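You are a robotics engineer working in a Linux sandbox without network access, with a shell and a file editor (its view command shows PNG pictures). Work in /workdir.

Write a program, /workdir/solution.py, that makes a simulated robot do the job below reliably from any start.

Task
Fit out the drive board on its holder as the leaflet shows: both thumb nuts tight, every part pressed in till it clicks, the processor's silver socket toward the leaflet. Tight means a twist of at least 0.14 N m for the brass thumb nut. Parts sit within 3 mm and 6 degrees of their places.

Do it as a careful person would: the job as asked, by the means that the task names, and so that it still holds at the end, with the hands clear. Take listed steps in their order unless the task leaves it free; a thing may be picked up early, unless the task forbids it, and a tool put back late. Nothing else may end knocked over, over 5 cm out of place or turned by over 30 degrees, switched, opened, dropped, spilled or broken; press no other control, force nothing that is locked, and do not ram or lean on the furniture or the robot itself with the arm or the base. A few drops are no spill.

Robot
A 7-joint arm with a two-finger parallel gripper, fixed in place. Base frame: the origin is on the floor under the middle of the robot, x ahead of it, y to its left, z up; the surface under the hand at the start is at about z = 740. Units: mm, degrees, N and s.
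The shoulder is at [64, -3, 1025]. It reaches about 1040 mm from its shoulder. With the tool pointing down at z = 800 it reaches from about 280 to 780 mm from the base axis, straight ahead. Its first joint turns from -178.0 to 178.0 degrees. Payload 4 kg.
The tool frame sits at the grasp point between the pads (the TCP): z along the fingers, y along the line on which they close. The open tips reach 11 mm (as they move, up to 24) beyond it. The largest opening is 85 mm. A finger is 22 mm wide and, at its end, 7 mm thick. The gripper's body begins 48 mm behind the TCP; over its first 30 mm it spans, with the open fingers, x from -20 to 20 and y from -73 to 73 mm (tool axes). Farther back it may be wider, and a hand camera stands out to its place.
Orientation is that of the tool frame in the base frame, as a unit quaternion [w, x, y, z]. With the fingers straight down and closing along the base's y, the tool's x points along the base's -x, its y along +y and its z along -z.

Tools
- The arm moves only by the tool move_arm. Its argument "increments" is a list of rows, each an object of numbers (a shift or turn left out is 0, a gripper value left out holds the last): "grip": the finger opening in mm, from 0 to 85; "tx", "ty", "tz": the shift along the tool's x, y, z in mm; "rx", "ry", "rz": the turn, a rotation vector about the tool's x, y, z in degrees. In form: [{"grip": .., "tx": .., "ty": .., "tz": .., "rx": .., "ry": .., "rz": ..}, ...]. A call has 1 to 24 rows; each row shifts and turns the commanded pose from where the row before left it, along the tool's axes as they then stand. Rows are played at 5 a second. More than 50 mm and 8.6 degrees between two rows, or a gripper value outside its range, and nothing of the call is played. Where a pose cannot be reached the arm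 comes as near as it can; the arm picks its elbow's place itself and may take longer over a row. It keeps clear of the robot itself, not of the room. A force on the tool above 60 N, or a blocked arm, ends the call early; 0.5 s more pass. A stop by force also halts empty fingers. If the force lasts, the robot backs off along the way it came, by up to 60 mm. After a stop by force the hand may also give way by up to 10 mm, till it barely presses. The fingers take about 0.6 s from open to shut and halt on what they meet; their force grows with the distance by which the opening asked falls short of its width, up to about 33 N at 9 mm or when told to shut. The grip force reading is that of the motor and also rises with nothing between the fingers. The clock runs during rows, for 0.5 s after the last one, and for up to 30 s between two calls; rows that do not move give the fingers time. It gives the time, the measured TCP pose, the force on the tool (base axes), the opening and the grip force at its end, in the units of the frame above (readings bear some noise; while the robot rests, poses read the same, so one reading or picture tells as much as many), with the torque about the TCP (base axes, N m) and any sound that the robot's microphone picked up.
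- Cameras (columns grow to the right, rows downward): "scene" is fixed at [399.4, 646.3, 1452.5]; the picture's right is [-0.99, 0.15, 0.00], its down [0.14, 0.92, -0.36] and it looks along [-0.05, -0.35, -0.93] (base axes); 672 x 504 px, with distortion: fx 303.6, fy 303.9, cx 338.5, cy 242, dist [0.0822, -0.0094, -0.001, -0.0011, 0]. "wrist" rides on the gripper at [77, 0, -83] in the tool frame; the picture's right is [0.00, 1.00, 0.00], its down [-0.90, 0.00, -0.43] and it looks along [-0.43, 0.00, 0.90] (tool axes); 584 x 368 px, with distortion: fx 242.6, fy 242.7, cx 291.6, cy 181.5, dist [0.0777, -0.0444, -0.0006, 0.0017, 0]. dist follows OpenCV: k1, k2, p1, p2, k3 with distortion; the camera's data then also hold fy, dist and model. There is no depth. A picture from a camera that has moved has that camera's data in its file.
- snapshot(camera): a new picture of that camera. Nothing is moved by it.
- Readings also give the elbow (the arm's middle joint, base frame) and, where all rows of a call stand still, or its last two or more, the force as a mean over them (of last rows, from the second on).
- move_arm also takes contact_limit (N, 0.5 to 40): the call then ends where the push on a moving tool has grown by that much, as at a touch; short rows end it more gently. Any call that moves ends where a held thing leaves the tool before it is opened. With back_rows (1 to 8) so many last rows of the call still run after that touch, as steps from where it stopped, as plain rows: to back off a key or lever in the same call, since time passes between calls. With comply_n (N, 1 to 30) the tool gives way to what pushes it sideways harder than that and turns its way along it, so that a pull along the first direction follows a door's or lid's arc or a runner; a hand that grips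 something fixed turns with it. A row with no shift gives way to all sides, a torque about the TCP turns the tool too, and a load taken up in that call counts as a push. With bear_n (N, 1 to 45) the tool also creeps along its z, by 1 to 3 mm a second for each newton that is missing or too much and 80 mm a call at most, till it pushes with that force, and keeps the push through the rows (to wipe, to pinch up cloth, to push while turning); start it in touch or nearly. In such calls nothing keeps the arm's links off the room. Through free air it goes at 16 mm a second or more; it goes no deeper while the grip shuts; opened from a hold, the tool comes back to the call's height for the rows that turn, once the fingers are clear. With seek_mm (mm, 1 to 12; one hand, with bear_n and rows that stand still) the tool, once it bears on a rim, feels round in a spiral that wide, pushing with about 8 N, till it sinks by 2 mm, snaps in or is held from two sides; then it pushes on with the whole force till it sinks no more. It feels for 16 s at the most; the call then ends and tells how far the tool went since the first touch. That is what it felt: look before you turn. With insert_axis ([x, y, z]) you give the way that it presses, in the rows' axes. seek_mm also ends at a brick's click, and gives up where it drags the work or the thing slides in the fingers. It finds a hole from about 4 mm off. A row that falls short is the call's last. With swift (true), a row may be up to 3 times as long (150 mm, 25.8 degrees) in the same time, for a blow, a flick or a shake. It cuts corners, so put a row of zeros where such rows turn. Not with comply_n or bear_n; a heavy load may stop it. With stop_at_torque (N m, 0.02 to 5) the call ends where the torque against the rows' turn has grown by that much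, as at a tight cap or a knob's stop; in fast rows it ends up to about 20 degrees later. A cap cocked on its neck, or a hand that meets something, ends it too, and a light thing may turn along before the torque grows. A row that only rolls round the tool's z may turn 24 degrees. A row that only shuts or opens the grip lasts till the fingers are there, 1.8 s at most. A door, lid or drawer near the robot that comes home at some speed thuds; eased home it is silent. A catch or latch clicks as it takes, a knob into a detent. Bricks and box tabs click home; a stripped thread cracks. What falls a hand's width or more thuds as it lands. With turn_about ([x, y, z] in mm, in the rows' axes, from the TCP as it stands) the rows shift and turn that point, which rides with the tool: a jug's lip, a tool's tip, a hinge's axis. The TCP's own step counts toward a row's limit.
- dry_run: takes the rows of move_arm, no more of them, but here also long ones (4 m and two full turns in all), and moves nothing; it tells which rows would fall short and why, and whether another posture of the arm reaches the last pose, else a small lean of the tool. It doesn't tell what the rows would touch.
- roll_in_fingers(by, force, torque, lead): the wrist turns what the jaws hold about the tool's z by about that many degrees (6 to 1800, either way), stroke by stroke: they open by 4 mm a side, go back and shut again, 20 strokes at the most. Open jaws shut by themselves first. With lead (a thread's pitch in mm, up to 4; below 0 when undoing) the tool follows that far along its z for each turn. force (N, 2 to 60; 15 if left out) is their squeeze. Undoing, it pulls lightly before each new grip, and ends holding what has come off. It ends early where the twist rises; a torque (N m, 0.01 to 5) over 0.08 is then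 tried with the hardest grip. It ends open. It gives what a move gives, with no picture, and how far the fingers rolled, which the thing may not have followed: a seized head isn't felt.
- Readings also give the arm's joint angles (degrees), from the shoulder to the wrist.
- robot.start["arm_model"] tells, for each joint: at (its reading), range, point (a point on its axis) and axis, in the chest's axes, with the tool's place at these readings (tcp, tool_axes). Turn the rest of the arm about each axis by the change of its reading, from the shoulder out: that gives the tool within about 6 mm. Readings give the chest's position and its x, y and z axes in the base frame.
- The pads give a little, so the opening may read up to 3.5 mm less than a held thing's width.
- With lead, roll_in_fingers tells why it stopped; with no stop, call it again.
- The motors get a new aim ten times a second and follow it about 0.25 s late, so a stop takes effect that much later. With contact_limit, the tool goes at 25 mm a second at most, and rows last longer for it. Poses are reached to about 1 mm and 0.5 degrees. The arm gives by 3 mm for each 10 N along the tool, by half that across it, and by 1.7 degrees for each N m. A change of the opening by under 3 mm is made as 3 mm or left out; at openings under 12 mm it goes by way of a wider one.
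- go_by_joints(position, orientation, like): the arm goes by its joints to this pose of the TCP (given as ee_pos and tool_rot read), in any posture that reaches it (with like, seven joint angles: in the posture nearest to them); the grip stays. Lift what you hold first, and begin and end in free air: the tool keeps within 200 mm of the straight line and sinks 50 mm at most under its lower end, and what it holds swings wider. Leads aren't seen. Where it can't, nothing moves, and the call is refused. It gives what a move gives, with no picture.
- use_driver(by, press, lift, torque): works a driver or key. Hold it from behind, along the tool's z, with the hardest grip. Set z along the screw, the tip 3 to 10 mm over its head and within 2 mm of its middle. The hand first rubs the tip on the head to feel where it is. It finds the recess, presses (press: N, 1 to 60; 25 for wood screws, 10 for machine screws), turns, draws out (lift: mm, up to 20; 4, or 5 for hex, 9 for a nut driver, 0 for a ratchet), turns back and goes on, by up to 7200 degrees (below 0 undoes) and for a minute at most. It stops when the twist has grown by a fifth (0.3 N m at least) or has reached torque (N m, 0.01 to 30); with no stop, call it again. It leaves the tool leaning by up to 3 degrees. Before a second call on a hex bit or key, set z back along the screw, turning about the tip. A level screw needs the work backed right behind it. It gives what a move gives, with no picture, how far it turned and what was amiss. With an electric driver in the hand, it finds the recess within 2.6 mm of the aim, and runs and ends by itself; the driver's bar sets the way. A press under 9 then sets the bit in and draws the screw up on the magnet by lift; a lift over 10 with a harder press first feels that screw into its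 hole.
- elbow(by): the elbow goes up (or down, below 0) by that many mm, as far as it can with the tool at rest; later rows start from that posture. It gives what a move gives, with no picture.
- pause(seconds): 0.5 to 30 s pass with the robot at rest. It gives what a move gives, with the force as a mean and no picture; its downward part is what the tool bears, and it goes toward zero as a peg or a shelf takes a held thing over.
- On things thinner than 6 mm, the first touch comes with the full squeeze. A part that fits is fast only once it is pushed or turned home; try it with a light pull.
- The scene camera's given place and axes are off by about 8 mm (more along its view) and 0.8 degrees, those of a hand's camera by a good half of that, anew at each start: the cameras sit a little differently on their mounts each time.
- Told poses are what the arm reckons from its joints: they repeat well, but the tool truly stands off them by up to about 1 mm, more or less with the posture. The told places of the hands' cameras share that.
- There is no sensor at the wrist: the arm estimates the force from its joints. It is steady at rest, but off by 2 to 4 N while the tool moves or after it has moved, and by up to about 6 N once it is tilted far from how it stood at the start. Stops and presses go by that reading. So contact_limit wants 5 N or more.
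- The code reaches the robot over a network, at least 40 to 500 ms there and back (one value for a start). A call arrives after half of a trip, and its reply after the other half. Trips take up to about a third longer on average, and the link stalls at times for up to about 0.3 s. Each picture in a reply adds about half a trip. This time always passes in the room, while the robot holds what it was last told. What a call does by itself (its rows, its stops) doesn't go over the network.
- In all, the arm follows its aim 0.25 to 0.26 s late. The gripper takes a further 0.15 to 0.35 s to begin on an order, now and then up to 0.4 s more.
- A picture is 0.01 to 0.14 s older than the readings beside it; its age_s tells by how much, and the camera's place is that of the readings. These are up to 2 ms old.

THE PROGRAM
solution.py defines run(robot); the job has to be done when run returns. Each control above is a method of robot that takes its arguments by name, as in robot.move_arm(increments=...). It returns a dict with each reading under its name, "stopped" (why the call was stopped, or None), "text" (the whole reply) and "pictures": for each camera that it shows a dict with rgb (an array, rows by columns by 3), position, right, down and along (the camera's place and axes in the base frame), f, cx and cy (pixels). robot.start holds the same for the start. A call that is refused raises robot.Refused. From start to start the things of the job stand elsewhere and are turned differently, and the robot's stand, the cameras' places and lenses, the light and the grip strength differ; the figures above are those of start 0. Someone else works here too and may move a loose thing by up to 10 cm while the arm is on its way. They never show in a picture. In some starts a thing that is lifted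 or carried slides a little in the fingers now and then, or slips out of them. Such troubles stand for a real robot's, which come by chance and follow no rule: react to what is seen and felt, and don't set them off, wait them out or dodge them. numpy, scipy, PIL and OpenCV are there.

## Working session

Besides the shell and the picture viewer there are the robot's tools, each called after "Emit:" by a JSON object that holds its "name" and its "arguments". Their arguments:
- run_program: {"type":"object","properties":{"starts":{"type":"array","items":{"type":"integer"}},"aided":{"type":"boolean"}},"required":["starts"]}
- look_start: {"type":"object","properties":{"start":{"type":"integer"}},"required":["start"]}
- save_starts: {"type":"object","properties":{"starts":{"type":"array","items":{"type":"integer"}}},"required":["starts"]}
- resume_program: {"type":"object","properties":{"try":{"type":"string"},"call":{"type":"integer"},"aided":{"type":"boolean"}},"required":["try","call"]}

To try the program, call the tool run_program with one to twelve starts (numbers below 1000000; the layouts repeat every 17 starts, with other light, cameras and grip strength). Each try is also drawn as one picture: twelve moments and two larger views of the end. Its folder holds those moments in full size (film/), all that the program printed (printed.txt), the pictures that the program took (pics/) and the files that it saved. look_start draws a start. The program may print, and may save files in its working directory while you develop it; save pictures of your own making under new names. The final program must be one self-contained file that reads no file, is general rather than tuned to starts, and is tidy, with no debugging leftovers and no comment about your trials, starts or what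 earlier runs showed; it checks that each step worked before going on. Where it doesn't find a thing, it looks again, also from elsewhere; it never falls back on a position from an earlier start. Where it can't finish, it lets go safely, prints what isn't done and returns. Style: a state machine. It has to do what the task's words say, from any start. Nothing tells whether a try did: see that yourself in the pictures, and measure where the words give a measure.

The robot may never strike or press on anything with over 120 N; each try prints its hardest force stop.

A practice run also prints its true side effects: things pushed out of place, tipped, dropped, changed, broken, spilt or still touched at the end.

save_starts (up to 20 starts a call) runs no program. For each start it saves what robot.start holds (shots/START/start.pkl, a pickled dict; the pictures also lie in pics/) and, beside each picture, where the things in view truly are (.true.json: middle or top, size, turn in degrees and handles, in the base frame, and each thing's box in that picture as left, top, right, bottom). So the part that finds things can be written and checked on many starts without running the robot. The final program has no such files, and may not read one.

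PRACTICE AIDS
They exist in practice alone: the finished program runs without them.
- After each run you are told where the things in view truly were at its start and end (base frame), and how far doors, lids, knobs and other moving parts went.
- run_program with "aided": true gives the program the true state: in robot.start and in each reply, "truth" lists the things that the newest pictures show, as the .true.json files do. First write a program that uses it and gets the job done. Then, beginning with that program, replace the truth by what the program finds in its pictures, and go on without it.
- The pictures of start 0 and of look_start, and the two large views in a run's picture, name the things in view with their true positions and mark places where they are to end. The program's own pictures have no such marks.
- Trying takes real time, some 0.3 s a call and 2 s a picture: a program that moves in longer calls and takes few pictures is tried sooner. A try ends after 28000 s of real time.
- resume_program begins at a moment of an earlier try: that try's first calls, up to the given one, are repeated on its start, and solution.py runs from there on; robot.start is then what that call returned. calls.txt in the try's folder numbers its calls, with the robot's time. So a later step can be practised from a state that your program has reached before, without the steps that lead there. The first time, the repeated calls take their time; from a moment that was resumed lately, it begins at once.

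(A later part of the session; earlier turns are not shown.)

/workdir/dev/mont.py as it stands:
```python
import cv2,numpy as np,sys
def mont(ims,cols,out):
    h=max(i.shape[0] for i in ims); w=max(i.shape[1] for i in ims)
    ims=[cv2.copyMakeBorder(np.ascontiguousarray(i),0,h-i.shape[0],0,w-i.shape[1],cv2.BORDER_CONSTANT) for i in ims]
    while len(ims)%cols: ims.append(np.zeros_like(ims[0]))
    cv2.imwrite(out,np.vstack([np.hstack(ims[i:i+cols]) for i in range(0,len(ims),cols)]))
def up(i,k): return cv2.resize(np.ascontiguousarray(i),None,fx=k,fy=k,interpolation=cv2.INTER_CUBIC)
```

```bash
cd /workdir/dev; wc -l src/*; cat lg2.sh lg.sh build.sh; cat h1.py; cat lib.py
```

```text
   107 src/10_geometry.py
   171 src/20_render.py
   192 src/30_fit.py
   226 src/40_arm.py
    45 src/50_parts.py
    45 src/52_board.py
    96 src/53_kinds.py
    90 src/55_view.py
   181 src/60_ground.py
   127 src/65_locate.py
   146 src/66_recognise.py
    74 src/67_strays.py
   272 src/70_room.py
   650 src/80_job.py
  2422 total
#!/bin/bash
W=${W:-140} /workdir/dev/lg.sh "$@" | grep -v "^ insert\|^ roll\|^ push\|slide\|^ gripped\|align share\|heard snap\|^ lay_board\|^ leave_on\|dropped on purpose\|recover\|^ table\|^ pins\|refit (\|^ holder\|survey board\|measure_holder"
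#!/bin/bash
# compact log: lg.sh run from-pattern to-pattern
grep -v "text [0-9.]* joints allow[^/]*$" /workdir/runs/$1/dbg.txt | sed -E 's/np\.float64\(([^)]*)\)/\1/g; s/array\(//g; s/ +/ /g; s/\[ /[/g; s/ \]/]/g; s/0\. /0 /g; s/0\.\]/0]/g' | sed -n "/${2:-.}/,/${3:-XXXX}/p" | cut -c1-${W:-150}
#!/bin/bash
cd /workdir/dev; cat src/*.py "$@" > ../solution.py; python3 -m py_compile ../solution.py


# ---- development hooks ----
import pickle, sys, time
np.set_printoptions(suppress=True, precision=2, linewidth=170)
import builtins, traceback
_F = open('dbg.txt', 'w')
def print(*a, **k):
    builtins.print(*a, file=_F, flush=True)
    if str(a[0]).startswith(('Not done', 'All steps', 'Giving')): builtins.print(*a)
LOG = []; DEV = dict(t=0, truth=None, calls=0)
def _wrap(cls, name, after=None, before=None):
    old = getattr(cls, name)
    def new(self, *a, **k):
        if before: before(self, *a, **k)
        r = old(self, *a, **k)
        if after: after(self, r, *a, **k)
        return r
    new.__name__ = name
    setattr(cls, name, new)
_PLAIN = ('t:', 'ee_pos', 'tool_rot', 'force', 'torque', 'gripper_width', 'grip_force', 'joint angles', 'elbow', 'chest', 'heard', 'mean force', 'joints allow', 'stops so far')
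def _take(arm, r, reply):
    DEV['t'] = reply['t']; DEV['reply'] = reply; DEV['gf'] = reply['grip_force']
    odd = [l for l in reply.get('text', '').split('\n') if l and not l.startswith(_PLAIN)]
    if odd and not DEV.get('quiet') and reply['t'] > 0 and 'fingers rolled' not in reply: print('   text', reply['t'], ' / '.join(odd)[:260])
    if reply.get('heard'): print('   heard', reply['heard'], reply['t'])
_wrap(Arm, 'take', _take)
_KEY = {'board': 'drive board', 'thumb nut': 'nut', 'fuse': 'yellow fuse', 'red driver': 'red motor', 'purple driver': 'purple motor', 'white driver': 'white motor', 'terminal block': 'terminal', 'relay': 'orange relay'}
def _true(job, pose):
    k = job.step.kind; c = carry(pose, k.shape.middle)
    T = [t for t in DEV['truth'] or [] if _KEY.get(k.name, k.name) in t['name']]
    if not T: return ''
    t = min(T, key=lambda t: norm(t['centre'] - c))
    return f"err {c - t['centre']} yaw {t['yaw']} tilt {t['tilt']}"
def _look(job):
    r = job.robot.snapshot(camera='wrist'); p = r['pictures']['wrist']; DEV['truth'] = r.get('truth')
    view = View(p, job.arm.reading, job.optics); job.arm.seen_at(view.hand)
    f = sys._getframe(1); names = []
    while f and len(names) < 4: names.append(f.f_code.co_name); f = f.f_back
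    name = [n for n in names if n not in ('look_at', 'new', 'note')][0]
    cv2.imwrite('v%03d.png' % len(LOG), p['rgb'][:, :, ::-1])
    LOG.append(dict(name=name, step=len(job.done), pic={k: v for k, v in p.items() if k != 'rgb'}, hold=job.hold, part=job.part, board=job.board, holder=job.holder, opening=job.arm.opening,
                    truth=DEV['truth'], mount=job.optics.mount, told_mount=job.optics.told_mount, offset=job.arm.offset, reading=job.arm.reading, t=DEV['t'], goal=job.move.goal if job.move else None, taken=job.move.part if job.move else None))
    pickle.dump(LOG, open('log.pkl', 'wb'))
    return view
Job.look = _look
def _state(name):
    _wrap(Job, name, before=lambda job: print(f"[{DEV['t']:.0f} v{len(LOG)}] {name} {job.step.name if job.todo else ''}", flush=True))
for _n in 'survey measure_holder recover finish'.split(): _state(_n)
_wrap(Job, 'measure_holder', lambda job, r: print('   holder', job.holder[:3, 3] if job.holder is not None else None, job.optics.mount[:3, 3] - job.optics.told_mount[:3, 3], job.optics.told_mount[:3, 3], difference(shift(76.8, 0, -83.3) @ turn(Y, -25.5) @ turn(Z, 90), job.optics.told_mount)[3:]))
_rec = recognise
def recognise(view, bodies, spot, kind, rivals, *a):
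    t0 = time.process_time(); M = _rec(view, bodies, spot, kind, rivals, *a); m = M[0] if M else None
    print(f"   v{len(LOG)-1} want {kind.name} at {spot[:2]}:", (m.kind.name, round(m.flaw, 2), 'up', m.pose[2, :3]) if m else None)
    return M
def _plan(job, r):
    m = job.move; a, b = m.part @ m.grasp.tool, m.goal @ m.grasp.tool
    print(f"[{DEV['t']:.0f}] plan {job.step.name}: {'FIT' if m.to_seat else 'put'} c{m.cost:.0f} w{m.grasp.width} lean {lean_of(a):.0f}>{lean_of(b):.0f} from {m.part[:2,3]} to {m.goal[:2,3]}", flush=True)
_wrap(Job, 'plan', _plan)
_jd = judge
def judge(*a):
    r = _jd(*a); DEV['flaw'] = r[0].flaw if r else None; DEV['flaws'] = [round(float(m.flaw), 2) for m in r[:2]]; return r
_lb = locate_board
def locate_board(*a, **k):
    r = _lb(*a, **k); DEV['share'] = r[1]; DEV['bd'] = difference(a[1], r[0]); return r
_wrap(Job, 'still_there', lambda job, r, view, part: print(f"   v{len(LOG)-1} refit", None if r is None else (difference(part, r), _true(job, r)), 'flaw', round(DEV.get('flaw') or 0, 2)))
_wrap(Job, 'feel_table', lambda job, r, *a: print('   table', round(r, 2)))
def _pick(job, r):
    job.hold is not None and print('   gripped', job.arm.opening, round(DEV['gf']), difference(inverse(job.move.grasp.tool), job.hold))
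_wrap(Job, 'pick', _pick)
#_wrap(Job, 'pick', lambda job, r: job.hold is not None and print('   gripped', job.arm.opening, difference(inverse(job.move.grasp.tool), job.hold)))
_wrap(Job, 'align', lambda job, r: print(f"   v{len(LOG)-1} align share {DEV['share']:.2f}", DEV['bd'], job.arm.opening, _true(job, job.arm.pose @ job.hold) if job.hold is not None else ''))
def _bear(job, r, tool, height, force, wiggle=0):
    arm = job.arm; p = job.seat[:3, 3] + height * Z
    ref = carry(arm.pose @ inverse(tool), job.seat[:3, 3]) - job.seat[:3, 3]
    print(f"   {sys._getframe(2).f_code.co_name.replace('sinks', 'insert')} {force} {wiggle} at {ref.round(1)} F {DEV['reply']['force']} w {arm.opening}")
_wrap(Job, 'bear', _bear)
def _rolled(arm, r, reply):
    if 'fingers rolled' in reply: DEV['roll'] = reply
_wrap(Arm, 'take', _rolled)
def _roll(arm, r, pose, *a):
    R = DEV['roll']; y = ''
    if DEV['truth'] is not None and a[0] < 700:
        y = [(t['centre'][2], t['yaw']) for t in DEV['job'].robot.snapshot(camera='wrist')['truth'] if 'nut' in t['name'] and apart(np.array(t['centre']), pose[:3, 3]) < 10]
    print('   roll', a[:3], R['fingers rolled'], r, (R['stopped'] or '')[:30] if not r else '', R['joint angles'][2::4], y)
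_wrap(Arm, 'roll', _roll)
_tp = turn_of_pins
def turn_of_pins(view, hold, opening):
    r = _tp(view, hold, opening); job = DEV['job']
    T = [t for e in LOG if e['truth'] for t in e['truth'] if 'buzzer' in t['name'] and t['tilt'] < 3 and t['centre'][2] < 751]
    print('   pins', r[0], round(r[1], 2), 'err', T and round(wrap(2 * (r[0] - T[-1]['yaw'] + bearing(job.move.part[:3, 0]))) / 2))
    return r
_wrap(Job, 'second_look', lambda job, r, spot, poses: print('   second', DEV.get('flaws'), r[2, :3], _true(job, r)))
_wrap(Job, 'slide', lambda job, r, view: print(f"   v{len(LOG)-1} slide {r[0]:.1f} tilt {r[1]:.0f}"))
_arrived = Arm.arrived
def _arr(arm, pose):
    r = _arrived(arm, pose); e = difference(pose, arm.pose)
    if not r: print('   short', DEV['t'], e, arm.pose[:3, 3], DEV['reply']['joint angles'], arm.kinematics.joints(arm.pose))
    return r
Arm.arrived = _arr
_wrap(Job, 'take_posture', before=lambda job, *a: DEV["t"] > 0 and print('   POSTURE', DEV['t'], job.arm.pose[:3, 3], job.arm.joints, job.arm.kinematics.joints(job.arm.pose).round()))
_re = Arm.raise_elbow
def _raise(arm):
    j, p = arm.joints[2], arm.pose; DEV['quiet'] = True
    try: _re(arm)
    finally:
        DEV['quiet'] = False
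        if abs(j) > 15: DEV.setdefault('elbows', []).append((j, arm.joints[2], norm(difference(p, arm.pose)[:3])))
Arm.raise_elbow = _raise
def _elbows(job):
    E = np.abs(DEV.get('elbows', [(0, 0, 0)])); print('elbows', len(E), np.median(E, 0), E.max(0))
_wrap(Job, 'finish', before=_elbows)
_wrap(Job, 'run', before=lambda job: DEV.update(job=job), after=lambda job, r: print('end t', DEV['t'], 'cpu', round(time.process_time())))
_run = run
def run(robot):
    try: _run(robot)
    except Exception:
        print(traceback.format_exc()[-1500:]); builtins.print('CRASH')
_sm = stray_match
def stray_match(views, earlier, kind, board, solids):
    t0 = time.process_time(); m = _sm(views, earlier, kind, board, solids)
    print(f"   v{len(LOG)-3} stray", m and (round(m.flaw, 2), carry(inverse(board) @ m.pose, kind.shape.middle), 'tilt', round(angle_between(m.pose[:3, 2], Z)), _true(DEV['job'], m.pose)), '%.0fs' % (time.process_time() - t0))
    return m
_wrap(Planner, 'retrieval', lambda p, m, pose: print('   retrieval', m and (round(m.cost), m.grasp.width, 'lean', round(lean_of(pose @ m.grasp.tool)), 'side', round((pose @ m.grasp.tool)[2, 1], 2))))
_wrap(Job, 'retrieve', lambda job, r: print('   retrieved'))
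_wrap(Job, 'take', lambda job, r, *a: sys._getframe(2).f_code.co_name == 'retrieve' and print('   took', job.arm.opening))
_wrap(Arm, 'grip', lambda arm, r, o: o == 0 and DEV.update(shut=arm.opening))
_wrap(Job, 'recover', before=lambda job: print('   opening', job.arm.opening, job.arm.pose[:3, 3]))
import glob,pickle,os,sys,time,json
for _f in sorted(glob.glob('/workdir/dev/src/*.py')): exec(compile(open(_f).read(),_f,'exec'))
from scipy.optimize import least_squares
from mont import mont,up
np.set_printoptions(suppress=True,precision=2,linewidth=170)
def told_cam(p):
    R=np.array([p['right'],p['down'],p['along']],float).T; u,_,vt=np.linalg.svd(R)
    T=np.eye(4); T[:3,:3]=u@vt; T[:3,3]=p['position']; return T
def told_tool(p):
    q=p['tool_rot']; T=np.eye(4); T[:3,:3]=Rotation.from_quat([*q[1:],q[0]]).as_matrix(); T[:3,3]=p['ee_pos']; return T
NOM=shift(76.8,0,-83.3)@turn(Y,-25.5)@turn(Z,90)
def norm_img(rgb):
    im=rgb.astype(np.float32); s=im[:200:3,::3].reshape(-1,3)
    l=s.mean(1); sat=(s.max(1)-s.min(1))/(l+1)
    ok=(l>0.6*np.percentile(l,95))&(sat<0.3)
    return im/np.median(s[ok],0)
def show(patch,k=5):
    h,w=patch.image.shape[:2]
    model=patch.image-patch.residual.reshape(h,w,3)
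    im=np.hstack([patch.image,model,0.7+patch.residual.reshape(h,w,3)*1.5])
    return up(np.clip(im*170,0,255).astype(np.uint8)[:,:,::-1],k)
MOUNT0=shift(3.29,2.99,-5.88)@NOM@turn([-0.13,-0.18,0.17])
def lens_of(p,d=(-0.29,-0.79,-1.08)):
    l=Lens(p); l.focal=l.focal+d[0]; l.centre=l.centre+d[1:3]; return l
def cam0(p): return told_cam(p)@inverse(NOM)@MOUNT0
def load(f): return pickle.load(open(f,'rb'))
def ortho(im,lens,pose,xr,yr,z,k):
    xs=np.arange(xr[0],xr[1],1/k); ys=np.arange(yr[1],yr[0],-1/k); gx,gy=np.meshgrid(xs,ys)
    u=lens.project(carry(pose,np.dstack([gx,gy,gx*0+z]))).astype(np.float32)
    o=cv2.remap(im,u,None,cv2.INTER_CUBIC); o[u[...,1]>215]=0; return o
def fit_shape(make,q,views,pose0,free=None,iters=12,step=0.25,margin=9,per_view=0.25,out=None,posefn=None,npose=0,gap0=3):
    """make(q)->Shape; views: sights; pose = posefn(q) or pose0. Each view may shift by per_view mm (sigma)."""
    q=np.array(q,float); free=list(range(len(q))) if free is None else free
    PF=posefn or (lambda q:pose0)
    off=np.zeros((len(views),2)); q0=q.copy()
    def pv(k,q,o): return shift(views[k].eye[:2,:3].T@o)@PF(q)
    for it in range(iters):
        sh=make(q); n=len(free); N=n+2*len(views); A=np.zeros((N,N)); b=np.zeros(N); cost=0; pts=[]
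        var=[]
        for i in free:
            d=np.zeros(len(q)); d[i]=step; var.append([(make(q+s*d),q+s*d) for s in (1,-1)])
        for k,v in enumerate(views):
            pt=Patch(v,sh,pv(k,q,off[k]),margin)
            if not pt.usable: continue
            cost+=pt.compare(pv(k,q,off[k]),gap0 if it<iters/2 else 1.5); pts.append(pt)
            def dr(s,pose): return pt.window.painted([(s,v.eye@pose)]+pt.others,pt.order,pt.colours,pt.background).reshape(-1,3)
            S=[(dr(a[0],pv(k,a[1],off[k]))-dr(c[0],pv(k,c[1],off[k])))/(2*step) for a,c in var]
            S+=[(dr(sh,pv(k,q,off[k]+e))-dr(sh,pv(k,q,off[k]-e)))/0.5 for e in np.eye(2)*0.25]
            S=np.stack(S,-1); W=(S/(1+pt.errors[:,None,None])).reshape(-1,n+2)/MISFIT**2
            idx=list(range(n))+[n+2*k,n+2*k+1]
            A[np.ix_(idx,idx)]+=W.T@S.reshape(-1,n+2); b[idx]+=W.T@pt.residual.ravel()
        A[n:,n:]+=np.eye(N-n)/per_view**2; b[n:]-=off.ravel()/per_view**2
        A[:n,:n]+=np.eye(n)*2; b[:n]-=0.3*(q-q0)[free]
        d=np.linalg.solve(A,b)*1.3; d=np.clip(d,-0.8,0.8); q[free]+=d[:n]; off+=d[n:].reshape(-1,2)
    print('cost',round(cost),'q',q.round(2),'off',np.abs(off).mean().round(2))
    return q,pts
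RUNS={s:glob.glob(f'/workdir/runs/02[345]_start{s}')[0] for s in range(17)}
def views_of(s,pre,optics=None):
    P=[load(f) for f in sorted(glob.glob(f'{RUNS[s]}/{pre}[0-9]*.pkl'))]; o=optics or Optics(P[0]); V=[View(p,o) for p in P]
    for v,p in zip(V,P): v.p=p
    return V
def bgr(im,k=170): return np.clip(im*k,0,255).astype(np.uint8)[:,:,::-1]

def optics_of(s):
    o=Optics(load(RUNS[s]+'/s0.pkl')); o.mount,H=load(f'/workdir/dev/cal_{s}.pkl'); return o,H
KINDS={'nut':NUTS,'processor':PROCESSORS,'red':RED_DRIVER,'purple':PURPLE_DRIVER,'white':WHITE_DRIVER,'relay':RELAYS,'buzzer':BUZZERS,'fuse':FUSES,'terminal':TERMINALS,'knob':KNOBS}
def kind_of(name): return next((k for n,k in KINDS.items() if n in name),None)

def logged(run):
    """views of a run with their log entries"""
    d='/workdir/runs/'+run; L=load(d+'/log.pkl'); out=[]
    class LV:
        def __getitem__(s,i):
            e=L[i]; p=dict(e['pic']); p['rgb']=cv2.imread(d+'/v%03d.png'%i)[:,:,::-1].copy()
            o=Optics(p,told_cam(p)@inverse(L[-1].get('told_mount',NOM))); o.mount=L[-1]['mount']; v=View(p,e.get('reading'),o); v.e=e; v.p=p; return v
    return L,LV()
def lab(im,t):
    im=np.ascontiguousarray(im); cv2.putText(im,str(t),(2,12),0,0.42,(0,0,255),1); return im
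def grid(ims,n):
    h=max(i.shape[0] for i in ims); w=max(i.shape[1] for i in ims)
    ims=[cv2.copyMakeBorder(i,0,h-i.shape[0],0,w-i.shape[1],0) for i in ims]; ims+=[ims[0]*0]*(-len(ims)%n)
    return np.vstack([np.hstack(ims[i:i+n]) for i in range(0,len(ims),n)])

def kin():
    return Kinematics(load(sorted(glob.glob('/workdir/shots/*/start.pkl'))[0]))
def ground_upto(L,V,n):
    g=Ground(); H=L[n]['holder']
    for i in range(n+1):
        e=L[i]
        if e['name'] in ('look_over_table','examine','leads','plan') or (e['name']=='measure_holder' and i<13):
            b=[(HOLDER,H)]+([(BOARD,e['board'])] if e['board'] is not None else [])
            g.add(V[i],b); g.wipe(HOLDER,H,4)
        if e['board'] is not None: g.wipe(BOARD,e['board'],6)
    return g
```

```bash
cd /workdir/dev; sed -n 1,330p src/80_job.py
```

```text
# ---------------------------------------------------------------------------
# The job, as a state machine: each state is a method that returns the next state
# ---------------------------------------------------------------------------

# Places on the table to look at, as distance and bearings from the shoulder.
SURVEYS = (((560, (56, 22, -12)), (780, (-10, 15, 40, 62)), (340, (50, -5))),
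           ((450, (-25, 5, 35, 70)), (670, (72, 48, 26, 3, -22)), (860, (-5, 18, 40))))
# Heading, height and lean of the hand for the views of the holder.
ROUND_THE_HOLDER = ((-135, 170, 0), (-45, 170, 0), (45, 170, 0), (135, 170, 0), (135, 70, 0), (45, 70, 0), (-45, 70, 0),
                    (-135, 70, 0), (-90, 90, 25), (-90, 90, -35), (90, 90, -35), (90, 90, 25))
# Place along the board, and lean of the hand, for the views of the board after each step.
OVER_THE_BOARD = ((-95, 0), (0, -35), (95, 0))
CLOSE_UP, WIDE_VIEW, SURVEY_VIEW = 155, 240, 340
NUT_PITCH, NUT_TURNS, ROLL_START = 0.8, 6, 55
LIGHT_SQUEEZE, HARD_SQUEEZE, FIRM_TORQUE, ENOUGH_TORQUE = 15, 60, 0.25, 0.15
# Rising pushes, each with the size of its wiggle, that coax a part into its socket.
COAXING = ((5, 0), (5, 2), (7, 2.5), (9, 3.5), (11, 3.5), (13, 3), (15, 2.5))
# How ill a match may fit, in the first, second and last round of a search.
FLAW_LIMITS = (0.75, 0.8, 0.9)
PICKS_PER_STEP, MISHAPS_PER_STEP = 12, 10


def ring(radius, count):
    return [radius * toward(360 * index / count) for index in range(count)]


# The turns and level shifts at which a part is tried at its seat.
USUAL_TRIES = [(0, offset) for offset in ring(0, 1) + ring(1.7, 4)]
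TRIES = {BUZZERS: list(zip((0, 11, -11), ring(0, 3))) + USUAL_TRIES[1:],
         KNOBS: list(zip((0, 30, 60, 90, 120, 150, 135, 105, 75, 45, 15, -15), ring(0, 6) + ring(1, 6)))}


class GiveUp(Exception):
    """The present step can't be done."""


class Job:
    def __init__(self, robot):
        self.robot, self.arm = robot, Arm(robot)
        self.optics = Optics(robot.start["pictures"]["wrist"], self.arm.reading)
        self.ground, self.surveyed, self.surveys = Ground(), [], 0
        self.holder = self.board = None
        self.todo, self.done = list(STEPS), []
        self.known, self.album, self.failures = [], [], []
        self.part = self.last_seen = self.close_up = self.move = self.hold = None
        self.picks = self.mishaps = self.clicks = 0
        self.turn_known = True
        self.room = self.map_room()

    def run(self):
        state = self.begin
        while state:
            try:
                state = state()
            except (Interrupted, self.robot.Refused) as trouble:
                print(f"Interrupted: {trouble}")
                self.mishaps += 1
                state = self.recover if self.mishaps < MISHAPS_PER_STEP else self.finish
            except GiveUp as reason:
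                print(f"Giving up: {reason}")
                state = self.finish

    # What is where

    @property
    def step(self):
        return self.todo[0]

    @property
    def seat(self):
        if self.step.kind is BOARDS:
            return raised(self.holder, POST_TOP + BOARD_THICKNESS)
        return self.board @ self.step.seat

    def furniture(self):
        return [(shape, pose) for shape, pose in ((HOLDER, self.holder), (BOARD, self.board)) if pose is not None]

    def bodies(self):
        return self.furniture() + [(step.kind.shape, self.board @ step.seat) for step in self.done[1:]]

    def bodies_near(self, spot):
        return [(shape, pose) for shape, pose in self.furniture() if apart(pose[:3, 3], spot) < 190]

    def map_room(self, slack=0, with_board=True):
        bodies = [(shape, pose) for shape, pose in self.bodies() if shape is not BOARD or with_board]
        return Room(self.arm.kinematics, self.ground, self.ground.heights(bodies, self.holder, slack), self.failures)

    # Getting about and looking

    def travel(self, pose, opening=None):
        """Goes to a pose over everything on the table, with the held part."""
        points = hand_points(round(self.arm.opening), round(max(opening or 0, self.arm.opening)))
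        if self.hold is not None:
            points = np.vstack([points, carry(self.hold, self.step.kind.shape.corners), self.held_bulk()])
        for _ in range(3):
            if self.arm.contorted:
                self.take_posture(pose)
            with contextlib.suppress(OutOfReach):
                self.arm.follow(self.room.route(self.arm.aim, pose, points) + [pose], opening=opening)
                self.arm.raise_elbow()
            if self.arm.arrived(pose) and abs(self.arm.joints[4]) < 165:
                return
        raise Interrupted("the arm fell short of a pose")

    def take_posture(self, *onward):
        """Rises, and goes by the joints to the usual posture high over the table, above the onward pose if it can."""
        kinematics = self.arm.kinematics

        def aloft(pose):
            return kinematics.drawn_in(raised(pose, max(0, TABLE + 210 - pose[2, 3])))

        with contextlib.suppress(OutOfReach):
            self.arm.move(aloft(self.arm.aim))
        outward = np.clip(bearing(self.arm.pose[:3, 3] - kinematics.shoulder), -20, 60)
        poses = [aloft(pose) for pose in onward if self.room.clears(raised(aloft(pose), -50), 85)]
        poses += [downward(on_table(kinematics.shoulder + distance * toward(outward)) + 270 * Z, outward)
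                  for distance in (430, 520)]
        for pose in poses:
            with contextlib.suppress(self.robot.Refused):
                return self.arm.by_joints(pose)

    def held_bulk(self):
        shape = self.step.kind.shape
        return carry(self.hold, lattice(*zip(shape.low, shape.high), 25))

    def look(self):
        view = View(self.robot.snapshot(camera="wrist")["pictures"]["wrist"], self.arm.reading, self.optics)
        self.arm.seen_at(view.hand)
        return view

    def look_at(self, spot, distance, opening=None, **how):
        pose = self.room.lookout(spot, distance, round(opening or self.arm.opening), self.optics.mount, **how)
        self.travel(pose, opening)
        return self.look()

    def look_aslant(self, spot, axis):
        """A slanting close look, along that axis if it may be."""
        def merit(pose):
            return (100 * self.room.clears(pose, 30) + min(self.arm.kinematics.leeway(pose), 30)
                    + 50 * abs(pose[:2, 0] @ axis[:2]))

        poses = [downward(spot + 90 * Z, heading, 35) for heading in range(0, 360, 30)]
        return self.look_at(spot + 8 * Z, CLOSE_UP, like=max(poses, key=merit))

    def note(self, view):
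        """Enters a view in the map of the table."""
        self.ground.add(view, self.bodies())
        self.room = self.map_room()
        return view

    def look_over_table(self):
        views = []
        for distance, bearings in SURVEYS[self.surveys % len(SURVEYS)]:
            for angle in bearings:
                spot = on_table(self.arm.kinematics.shoulder + distance * toward(angle))
                views.append(self.look_at(spot, SURVEY_VIEW))
                self.ground.add(views[-1], self.bodies())
        self.surveys += 1
        self.room = self.map_room()
        return views

    def look_over_board(self):
        return [self.look_at(carry(self.board, (along, -8, 10)), WIDE_VIEW - 10,
                             like=downward(np.zeros(3), bearing(self.board[:3, 1]), lean))
                for along, lean in OVER_THE_BOARD]

    # States: getting to know the table

    def begin(self):
        self.take_posture()
        return self.survey

    def survey(self):
        if self.surveys >= 3:
            raise GiveUp("the holder is not to be seen")
        self.surveyed += self.look_over_table()
        return self.measure_holder if self.ground.holders() else self.survey

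    def measure_holder(self):
        """Looks at the holder from all round, which gives both its pose and the camera's true place on the hand."""
        holder = self.ground.holders()[0]
        if holder[0, 1] < 0:
            holder = holder @ turn(Z, 180)
        self.holder, views = holder, []
        self.ground.wipe(HOLDER, holder, 8)
        self.room = self.map_room()
        outward = bearing(holder[:3, 3] - self.arm.kinematics.shoulder)
        for heading, height, lean in ROUND_THE_HOLDER:
            pose = downward(holder[:3, 3] + height * Z, outward + heading, lean)
            if self.room.clears(pose, 85):
                self.travel(pose)
                views.append(self.look())
        self.optics.gauge(self.surveyed + views)
        self.arm.samples = 0
        from_afar = [view for view in self.surveyed if view.shows(holder[:3, 3], -20)]
        self.holder, error = calibrate(views + from_afar, holder)
        if len(views) < 6 or error > 0.6:
            self.holder, self.optics.mount = None, self.optics.told_mount
            return self.survey
        self.ground = Ground()
        for view in self.surveyed + views[:4]:
            self.ground.add(view, self.bodies())
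        self.ground.wipe(HOLDER, self.holder, 4)
        self.room = self.map_room()
        return self.find

    # States: finding the step's part

    def find(self):
        """Examines one likely place after another till the part shows."""
        if self.step.kind is BOARDS:
            return self.find_board
        for spot, limit in self.leads():
            with contextlib.suppress(OutOfReach):
                pose = self.examine(spot, limit)
                if pose is not None:
                    self.part, self.last_seen = pose, carry(pose, self.step.kind.shape.middle)
                    self.turn_known = self.step.kind is not BUZZERS
                    return self.plan
        raise GiveUp(f"the {self.step.name} is not to be seen")

    def find_board(self):
        self.board, views = None, self.surveyed
        if self.last_seen is not None:
            views = [self.note(self.look_at(on_table(self.last_seen), SURVEY_VIEW + 40))]
        for _ in range(3):
            for guess in boards_in(views):
                view = self.look_at(guess[:3, 3], WIDE_VIEW + 20)
                pose = search_board(view, raised(guess, BOARD_THICKNESS))
                if pose is not None:
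                    self.part = self.board = pose
                    self.last_seen = pose[:3, 3]
                    self.ground.wipe(BOARD, pose, 6)
                    self.note(view)
                    return self.plan
            views = self.look_over_table()
        raise GiveUp("the board is not to be seen")

    def leads(self):
        """Places where the part may lie, the likeliest first, each with the flaw that a match there may have.

        When they run out, the table is looked over again."""
        kind = self.step.kind
        if self.last_seen is not None:
            yield self.last_seen, FLAW_LIMITS[0]
            for swing in (0, 90):
                self.note(self.look_at(self.last_seen, WIDE_VIEW + 40, swing=swing))
        yield from [(spot, FLAW_LIMITS[0]) for spot, other in self.known if other is kind]
        centre, reach = (self.holder[:3, 3], 340) if self.last_seen is None else (self.last_seen, 130)
        for attempt, limit in enumerate(FLAW_LIMITS):
            if attempt > 0:
                self.look_over_table()
                reach = 340
            tried = [spot for spot, other in self.known if other is not kind and attempt == 0]
            for _ in range(8 + 8 * (kind.colour in ("black", "white")) + 6 * attempt):
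                spots = [spot for spot in self.ground.candidates(kind.colour, self.holder, centre, reach)
                         if all(apart(spot, other) > 16 for other in tried)]
                if not spots:
                    break
                tried.append(spots[0])
                yield spots[0], limit

    def examine(self, spot, limit):
        """Looks closely at a spot; returns the pose of the step's part if that is what lies there.

        A knob that has tumbled is as grey as the table from above, and only shows from the side."""
        kind = self.step.kind
        self.known = [(place, other) for place, other in self.known if apart(place, spot) > 12]
        handled, spot = self.last_seen is not None, on_table(spot)
        if handled and kind is KNOBS:
            view = self.close_up = self.look_aslant(spot, Z)
        else:
            view = self.close_up = self.note(self.look_at(spot, CLOSE_UP))
            spot = self.ground.middle(spot, kind.colour, norm(kind.shape.high - kind.shape.low) / 2)
        if spot is None:
            return None
        rivals = [other for other in RIVALS if other is not kind and self.ground.hints(spot, other.colour)]
        if carry(inverse(self.holder), spot)[0] > NEIGHBOUR_DISTANCE:
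            limit = min(limit, 0.7)
        unmoved = self.part is not None and apart(carry(self.part, kind.shape.middle), spot) < 10
        expected = self.part if unmoved else None
        matches = recognise(view, self.bodies_near(spot), spot, kind, rivals, expected, handled)
        if not matches:
            return None
        best = matches[0]
        if best.flaw > (1 if unmoved else limit if handled or lies_as_usual(best) else limit - 0.45):
            return None
        if best.kind is not kind:
            self.known.append((spot, best.kind))
            return None
        if kind.same_side(best.pose, expected) if unmoved else lies_as_usual(best) and not handled:
            return best.pose
        return self.second_look(spot, [match.pose for match in matches if match.kind is kind][:5])

    def second_look(self, spot, poses):
        """Decides between the likeliest poses of a part that has tumbled, by a slanting look at it."""
        kind, bodies = self.step.kind, self.bodies_near(spot)
        views = [self.look_aslant(spot, poses[0][:3, 2]), self.close_up]
        matches = judge(views, bodies, spot, [(kind, polish(views, bodies, kind, pose)) for pose in poses])
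        return matches[0].pose if matches else poses[0]

    # States: taking it

    def plan(self):
        """Chooses the next move, and looks whether the place is still free if it ends on the table."""
        self.picks += 1
        if self.picks > PICKS_PER_STEP:
            raise GiveUp(f"the {self.step.name} won't go in")
        self.move = self.choose_move()
        if not self.move.to_seat:
            self.note(self.look_at(self.move.goal[:3, 3], WIDE_VIEW))
            self.move = self.choose_move()
        return self.pick

    def choose_move(self):
        kind = self.step.kind
        self.ground.wipe(kind.shape, self.part, 5)
        self.ground.remember()
        for slack in (0, 2, 5):
            self.room = self.map_room(slack)
            room = self.map_room(slack, with_board=False) if kind is BOARDS else self.room
            move = Planner(room, kind, self.seat, self.holder).next_move(self.part, self.turn_known)
            if move:
                return move
        raise GiveUp(f"there is no way to take the {self.step.name}")

    def pick(self):
        """Looks at the part once more, since someone may have moved it, and takes it."""
        kind, grasp, part = self.step.kind, self.move.grasp, self.move.part
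        view = self.look_at(carry(part, kind.shape.middle), WIDE_VIEW - 50 if kind is BOARDS else CLOSE_UP,
```

```bash
cd /workdir/dev; sed -n 330,650p src/80_job.py
```

```text
        view = self.look_at(carry(part, kind.shape.middle), WIDE_VIEW - 50 if kind is BOARDS else CLOSE_UP,
                            spread_for(grasp.width), like=part @ grasp.tool)
        part = self.still_there(view, part)
        if part is None:
            return self.find
        self.take(part, np.ptp(carry(part, kind.shape.corners)[:, 2]) < 8)
        if kind is BOARDS:
            self.board = None
            self.room = self.map_room()
        elif self.move.to_seat:
            self.hold = shift(self.slide(self.look())[0] * X) @ self.hold
        if self.move.to_seat:
            return self.align
        return self.read_pins if not self.turn_known and on_end(part) and shows_pins(grasp) else self.set_down

    def take(self, part, by_touch=False):
        """Closes the fingers on the part in that pose; with by_touch, at the height at which they feel the table."""
        grasp = self.move.grasp
        tool = part @ grasp.tool
        self.failures.append(tool)
        self.travel(backed(tool, 24))
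        if by_touch:
            lift = self.feel_table(tool, grasp.width)
            tool, part = raised(tool, lift), raised(part, lift)
        else:
            self.arm.settle(tool, 0.3 if self.move.to_seat else 0.6, contact_limit=12)
            if self.arm.pose[2, 3] > tool[2, 3] + 2:
                raise Interrupted("the fingers stand on something")
        with contextlib.suppress(Interrupted):
            self.arm.grip(grasp.width - 4)
        self.arm.grip(0)
        if not -(2 if self.move.to_seat else 0.6 * grasp.width) < self.arm.opening - grasp.width < 2.5:
            raise Interrupted(f"the fingers did not close on the {self.step.name}")
        self.failures.pop()
        self.hold = nudge(difference(self.arm.pose, tool) * (1, 0, 1, 0, 1, 0)) @ inverse(grasp.tool)
        self.move = self.move._replace(part=part)

    def slide(self, view):
        """How far the held part shows off its place along the pads, and by how much tilted."""
        shape = self.step.kind.shape
        seen = held_pose(view, shape, self.hold, self.arm.opening)
        moved = carry(seen, shape.middle) - carry(self.hold, shape.middle)
        return moved[0], rotation_vector(seen @ inverse(self.hold))[1]

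    def still_there(self, view, part):
        """The part's pose as the last look before the grasp shows it; None if it has been moved."""
        kind = self.step.kind
        if kind is BOARDS:
            pose, _ = locate_board(view, part, (2, 2, 1, 0.3, 0.3, 1))
            return pose if shows_board(view, pose) else None
        spot = carry(part, kind.shape.middle)
        bodies = self.bodies_near(spot)
        pose = polish([view], bodies, kind, part)
        matches = judge([view], bodies, on_table(spot), [(kind, pose)])
        if not matches or matches[0].flaw > 1 or norm(difference(part, pose)[:3]) > 3.5:
            return None
        return pose if -view.camera[2, 2] > 0.8 else polish([view, self.close_up], bodies, kind, part)

    def feel_table(self, tool, width):
        """Lowers the open fingers round a flat part till they touch the table, and lifts them just off it.

        Returns how much higher than expected the table is."""
        lowest = carry(tool, hand_points(width, width))[:, 2].min() - TABLE
        self.arm.settle(raised(tool, 3), 0.5, contact_limit=12)
        self.arm.rise(-6, step=2)
        touch = self.arm.pose[2, 3] + (tip_reach(width) - tip_reach(spread_for(width))) * -tool[2, 2]
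        lift = touch + lowest - tool[2, 3]
        if abs(lift) > 2.5:
            raise Interrupted("the fingers stand on something")
        self.arm.rise(touch + lowest - self.arm.aim[2, 3])
        return lift

    # States: leaving it on the table

    def set_down(self):
        self.leave(self.move.goal)
        return self.find

    def read_pins(self):
        """Finds how a round part is turned, from its pins against the bare table, and sets it down."""
        goal, readings = self.move.goal, {}
        for swing in (0, 60, -60):
            view = self.look_at(on_table(goal[:3, 3]), WIDE_VIEW, swing=swing, rise=-0.2)
            yaw, match = turn_of_pins(view, self.hold, self.arm.opening)
            readings[match] = yaw
            if match > 0.75:
                break
        if max(readings) < 0.6:
            raise Interrupted("the buzzer's pins do not show")
        self.leave(goal)
        self.part, self.turn_known = goal @ turn(Z, readings[max(readings)]), True
        return self.plan

    def leave(self, goal):
        """Sets the held part on the table in that pose."""
        tool = goal @ self.move.grasp.tool
        self.travel(raised(tool, 24))
        self.arm.lower(raised(tool, -1), 12)
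        self.part = raised(goal, TABLE - carry(goal, self.step.kind.shape.corners)[:, 2].min())
        self.last_seen = carry(goal, self.step.kind.shape.middle)
        if self.step.kind is BOARDS:
            self.board = goal
        self.let_go()

    def let_go(self, spare=SPREAD):
        self.hold = None
        self.arm.grip(min(self.arm.opening + spare, 85))
        self.room = self.map_room()

    # States: fitting it

    def align(self):
        """Looks at the seat, and at the part in the fingers, from the posture in which it will go in."""
        kind = self.step.kind
        tool = self.move.goal @ inverse(self.hold)
        if kind is BOARDS:
            self.travel(raised(tool, 35))
            view = self.look()
            across = abs(self.hold[1, :3])
            scatter = np.r_[3 - 2.7 * across, 0.1 + 3 * across]
            pose, _ = locate_board(view, view.hand @ self.hold, scatter, searches=(8, 4, 2.5))
            if not shows_board(view, pose) or norm(difference(view.hand @ self.hold, pose)[3:]) > 4:
                raise Interrupted("the board has slid in the fingers")
            self.hold = inverse(view.hand) @ pose
            return self.insert
        goal = inverse(self.board) @ self.move.goal
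        view = self.look_at(self.seat[:3, 3], CLOSE_UP, like=tool)
        slide, tilt = self.slide(view)
        if abs(slide) > 1.3 or (abs(tilt) > 8 and kind is not BUZZERS):
            raise Interrupted(f"the {self.step.name} has slid in the fingers")
        board, share = locate_board(view, self.board, (1.5, 1.5, 0.5, 0.1, 0.1, 0.2), self.standing())
        if share > 0.4:
            self.board = board
        self.move = self.move._replace(goal=self.board @ goal)
        return self.insert

    def standing(self):
        """The solids of the fitted parts, by their sockets."""
        return {tuple(step.seat[:2, 3].astype(int)): shifted(step.kind.shape.solids, *step.seat[:3, 3])
                for step in self.done[1:]}

    def insert(self):
        """Tries the part at its seat and close by; a round one, whose turn is less sure, also at other turns."""
        kind, goal = self.step.kind, self.move.goal
        self.travel(raised(goal @ inverse(self.hold), kind.entry + 10))
        self.clicks = self.arm.clicks
        sense = -1 if self.arm.joints[6] > 0 else 1
        pushes, depth = (COAXING[:4], 3.2) if kind is KNOBS else (COAXING, 2.2)
        for angle, offset in TRIES.get(kind, USUAL_TRIES):
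            self.move = self.move._replace(goal=goal @ turn(Z, sense * angle))
            if self.sinks(shift(offset) @ self.move.goal, pushes, depth):
                return {BOARDS: self.lay_board, NUTS: self.leave_on_stud}.get(kind, self.press)
        raise Interrupted(f"the {self.step.name} does not find its seat")

    def sinks(self, place, pushes, depth):
        """Sets the part on a place and wiggles it under rising pushes. Lifts it off unless it goes in that deep."""
        kind, tool = self.step.kind, place @ inverse(self.hold)
        self.arm.settle(raised(tool, kind.entry + 2), 0.35, 0.2 if kind is BOARDS else 0.5, 3)
        self.arm.rise(-2.5)
        for force, wiggle in pushes:
            self.bear(tool, min(self.height(), kind.entry), force, wiggle)
            if self.height() > kind.entry + 3:
                raise Interrupted(f"something is in the way of the {self.step.name}")
            if self.height() < kind.entry - 3.2:
                break
        if self.height() < kind.entry - depth or self.clicked:
            return True
        self.arm.follow([self.arm.pose, raised(self.arm.pose, 5)])
        return False

    @property
    def clicked(self):
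        return self.arm.clicks > self.clicks

    def height(self):
        """How far the held part is over its seat."""
        return (self.arm.pose @ self.hold)[2, 3] - self.move.goal[2, 3]

    def bear(self, tool, height, force, wiggle=0):
        self.arm.bear(raised(tool, height), force, wiggle, self.seat[:3, 3] + height * Z)

    def push(self, tool, forces, wiggle):
        """Pushes down harder and harder till it clicks, sees the part home, and takes the push off."""
        for force in forces:
            home = self.clicked
            self.bear(tool, self.arm.pose[2, 3] - tool[2, 3], force, 0 if home or force == forces[0] else wiggle)
            if home:
                break
        self.arm.move(self.arm.pose)

    def lay_board(self):
        """Slides the board down its studs, lets go, and looks whether it lies on the posts."""
        tool = self.move.goal @ inverse(self.hold)
        for force, wiggle in COAXING[:4]:
            self.bear(tool, max(0, self.height() - 8), force, wiggle)
            if self.height() < 1.5:
                break
        if self.height() > 3:
            raise Interrupted("the board sticks on the studs")
        self.arm.move(self.arm.pose)
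        self.board = self.seat
        self.let_go()
        view = self.look_at(self.board[:3, 3], WIDE_VIEW - 40)
        board, share = locate_board(view, self.board, (2, 2, 2, 2, 2, 1))
        error = difference(self.seat, board)
        if share < 0.5 or norm(error[:3]) > 2.5 or norm(error[3:]) > 2:
            self.board = board
            raise Interrupted("the board is not down on its posts")
        self.board = self.seat @ nudge(error * (1, 1, 0, 0, 0, 1))
        return self.next_step

    def leave_on_stud(self):
        self.bear(self.move.goal @ inverse(self.hold), 5, 6)
        self.arm.move(self.arm.pose)
        self.let_go()
        return self.tighten

    def tighten(self):
        """Runs the nut down, turns it as firmly as the fingers can, and checks the twist that it takes."""
        tool = self.move.goal @ self.move.grasp.tool
        self.last_seen = self.seat[:3, 3]
        tool = tool @ turn(Z, self.arm.kinematics.joints(tool)[6] - ROLL_START)
        for turns_left in range(NUT_TURNS, 0, -2):
            self.arm.roll(raised(tool, NUT_PITCH * turns_left - 1), 720, LIGHT_SQUEEZE, FIRM_TORQUE, NUT_PITCH)
        for _ in range(8):
            self.arm.roll(tool, 140, HARD_SQUEEZE, FIRM_TORQUE, NUT_PITCH)
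            if self.arm.roll(tool, 45, HARD_SQUEEZE, ENOUGH_TORQUE, NUT_PITCH):
                return self.next_step
        raise GiveUp(f"the {self.step.name} does not get tight")

    def press(self):
        """Presses the held part home till it clicks."""
        self.push(self.move.goal @ inverse(self.hold), (13, 16, 19, 22), 1.5)
        self.let_go(6)
        return self.next_step if self.clicked else self.press_with_tips

    def press_with_tips(self):
        """Presses with the shut fingers on a part that slides in the grip before it clicks."""
        goal, kind = self.move.goal, self.step.kind
        tips = downward(carry(goal, (0, 0, kind.shape.high[2] + tip_reach(0))), bearing(goal[:3, 1]) + 180)
        self.travel(raised(tips, 25))
        self.arm.grip(0)
        self.arm.settle(raised(tips, kind.entry + 2), 0.5)
        self.arm.lower(raised(tips, -1), 6)
        self.push(tips, (12, 18, 25, 32, 36), 1)
        if not self.clicked:
            raise Interrupted(f"the {self.step.name} does not click")
        return self.next_step

    def next_step(self):
        self.done.append(self.todo.pop(0))
        print(f"Fitted: {self.done[-1].name}")
        self.part = self.last_seen = self.move = None
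        self.picks, self.mishaps, self.clicks = 0, 0, self.arm.clicks
        self.album, self.failures = [], []
        self.room = self.map_room()
        if not self.todo:
            return self.finish
        self.album = self.look_over_board()
        return self.find

    # States: when something has gone wrong, and the end

    def recover(self):
        """Puts what is still held back on the table, or else lets go, and looks for the part anew."""
        if self.hold is not None:
            self.arm.grip(0)
            if self.arm.opening > 2:
                self.leave(self.move.part)
                return self.find
            self.last_seen = self.arm.pose[:3, 3]
        self.let_go()
        with contextlib.suppress(Interrupted):
            self.arm.move(self.arm.kinematics.drawn_in(backed(self.arm.aim, 30)))
        return self.survey if self.holder is None else self.check_board if self.album else self.find

    def check_board(self):
        """Looks whether the part has fallen on the board, or stands in its seat."""
        kind, views = self.step.kind, []
        for earlier in self.album:
            self.travel(earlier.hand)
            views.append(self.look())
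        match = stray_match(views, self.album, kind, self.board, BOARD.solids + sum(self.standing().values(), []))
        if match is None or match.flaw > 0.75:
            return self.find
        self.part, self.last_seen = match.pose, carry(match.pose, kind.shape.middle)
        if (abs(carry(inverse(self.holder), self.last_seen)[:2]) > HOLDER_SIZE / 2 + 12).any():
            self.part = None
            return self.find
        off = difference(self.seat, self.part)
        if self.move and self.move.to_seat and norm(off[:2]) < 2 and off[2] < kind.entry - 2 and self.part[2, 2] > 0.98:
            self.travel(raised(self.move.goal @ self.move.grasp.tool, 30), spread_for(self.move.grasp.width))
            return self.tighten if kind is NUTS else self.next_step if self.clicked else self.press_with_tips
        return self.retrieve

    def retrieve(self):
        """Takes a stray part off the board and leaves it on the table."""
        self.move = Planner(self.room, self.step.kind, self.seat, self.holder).retrieval(self.part)
        if self.move is None:
            raise GiveUp(f"the {self.step.name} lies on the board where the fingers can't get at it")
        self.travel(raised(backed(self.part @ self.move.grasp.tool, 24), 25), spread_for(self.move.grasp.width))
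        self.take(self.part)
        self.move = self.move._replace(part=self.move.goal)
        self.leave(self.move.goal)
        self.part = None
        return self.find

    def finish(self):
        """Leaves nothing in the fingers, takes the hand clear, and tells what is not done."""
        try:
            if self.hold is not None:
                self.leave(self.move.part)
            self.arm.move(self.arm.kinematics.drawn_in(raised(self.arm.aim, 60)))
            self.travel(downward(self.arm.kinematics.shoulder + 420 * toward(45) - 60 * Z, 45), 85)
        except (Interrupted, self.robot.Refused) as trouble:
            print(f"Interrupted: {trouble}")
        print("Not done: " + ", ".join(step.name for step in self.todo) if self.todo else "All steps are done.")


def run(robot):
    Job(robot).run()
```

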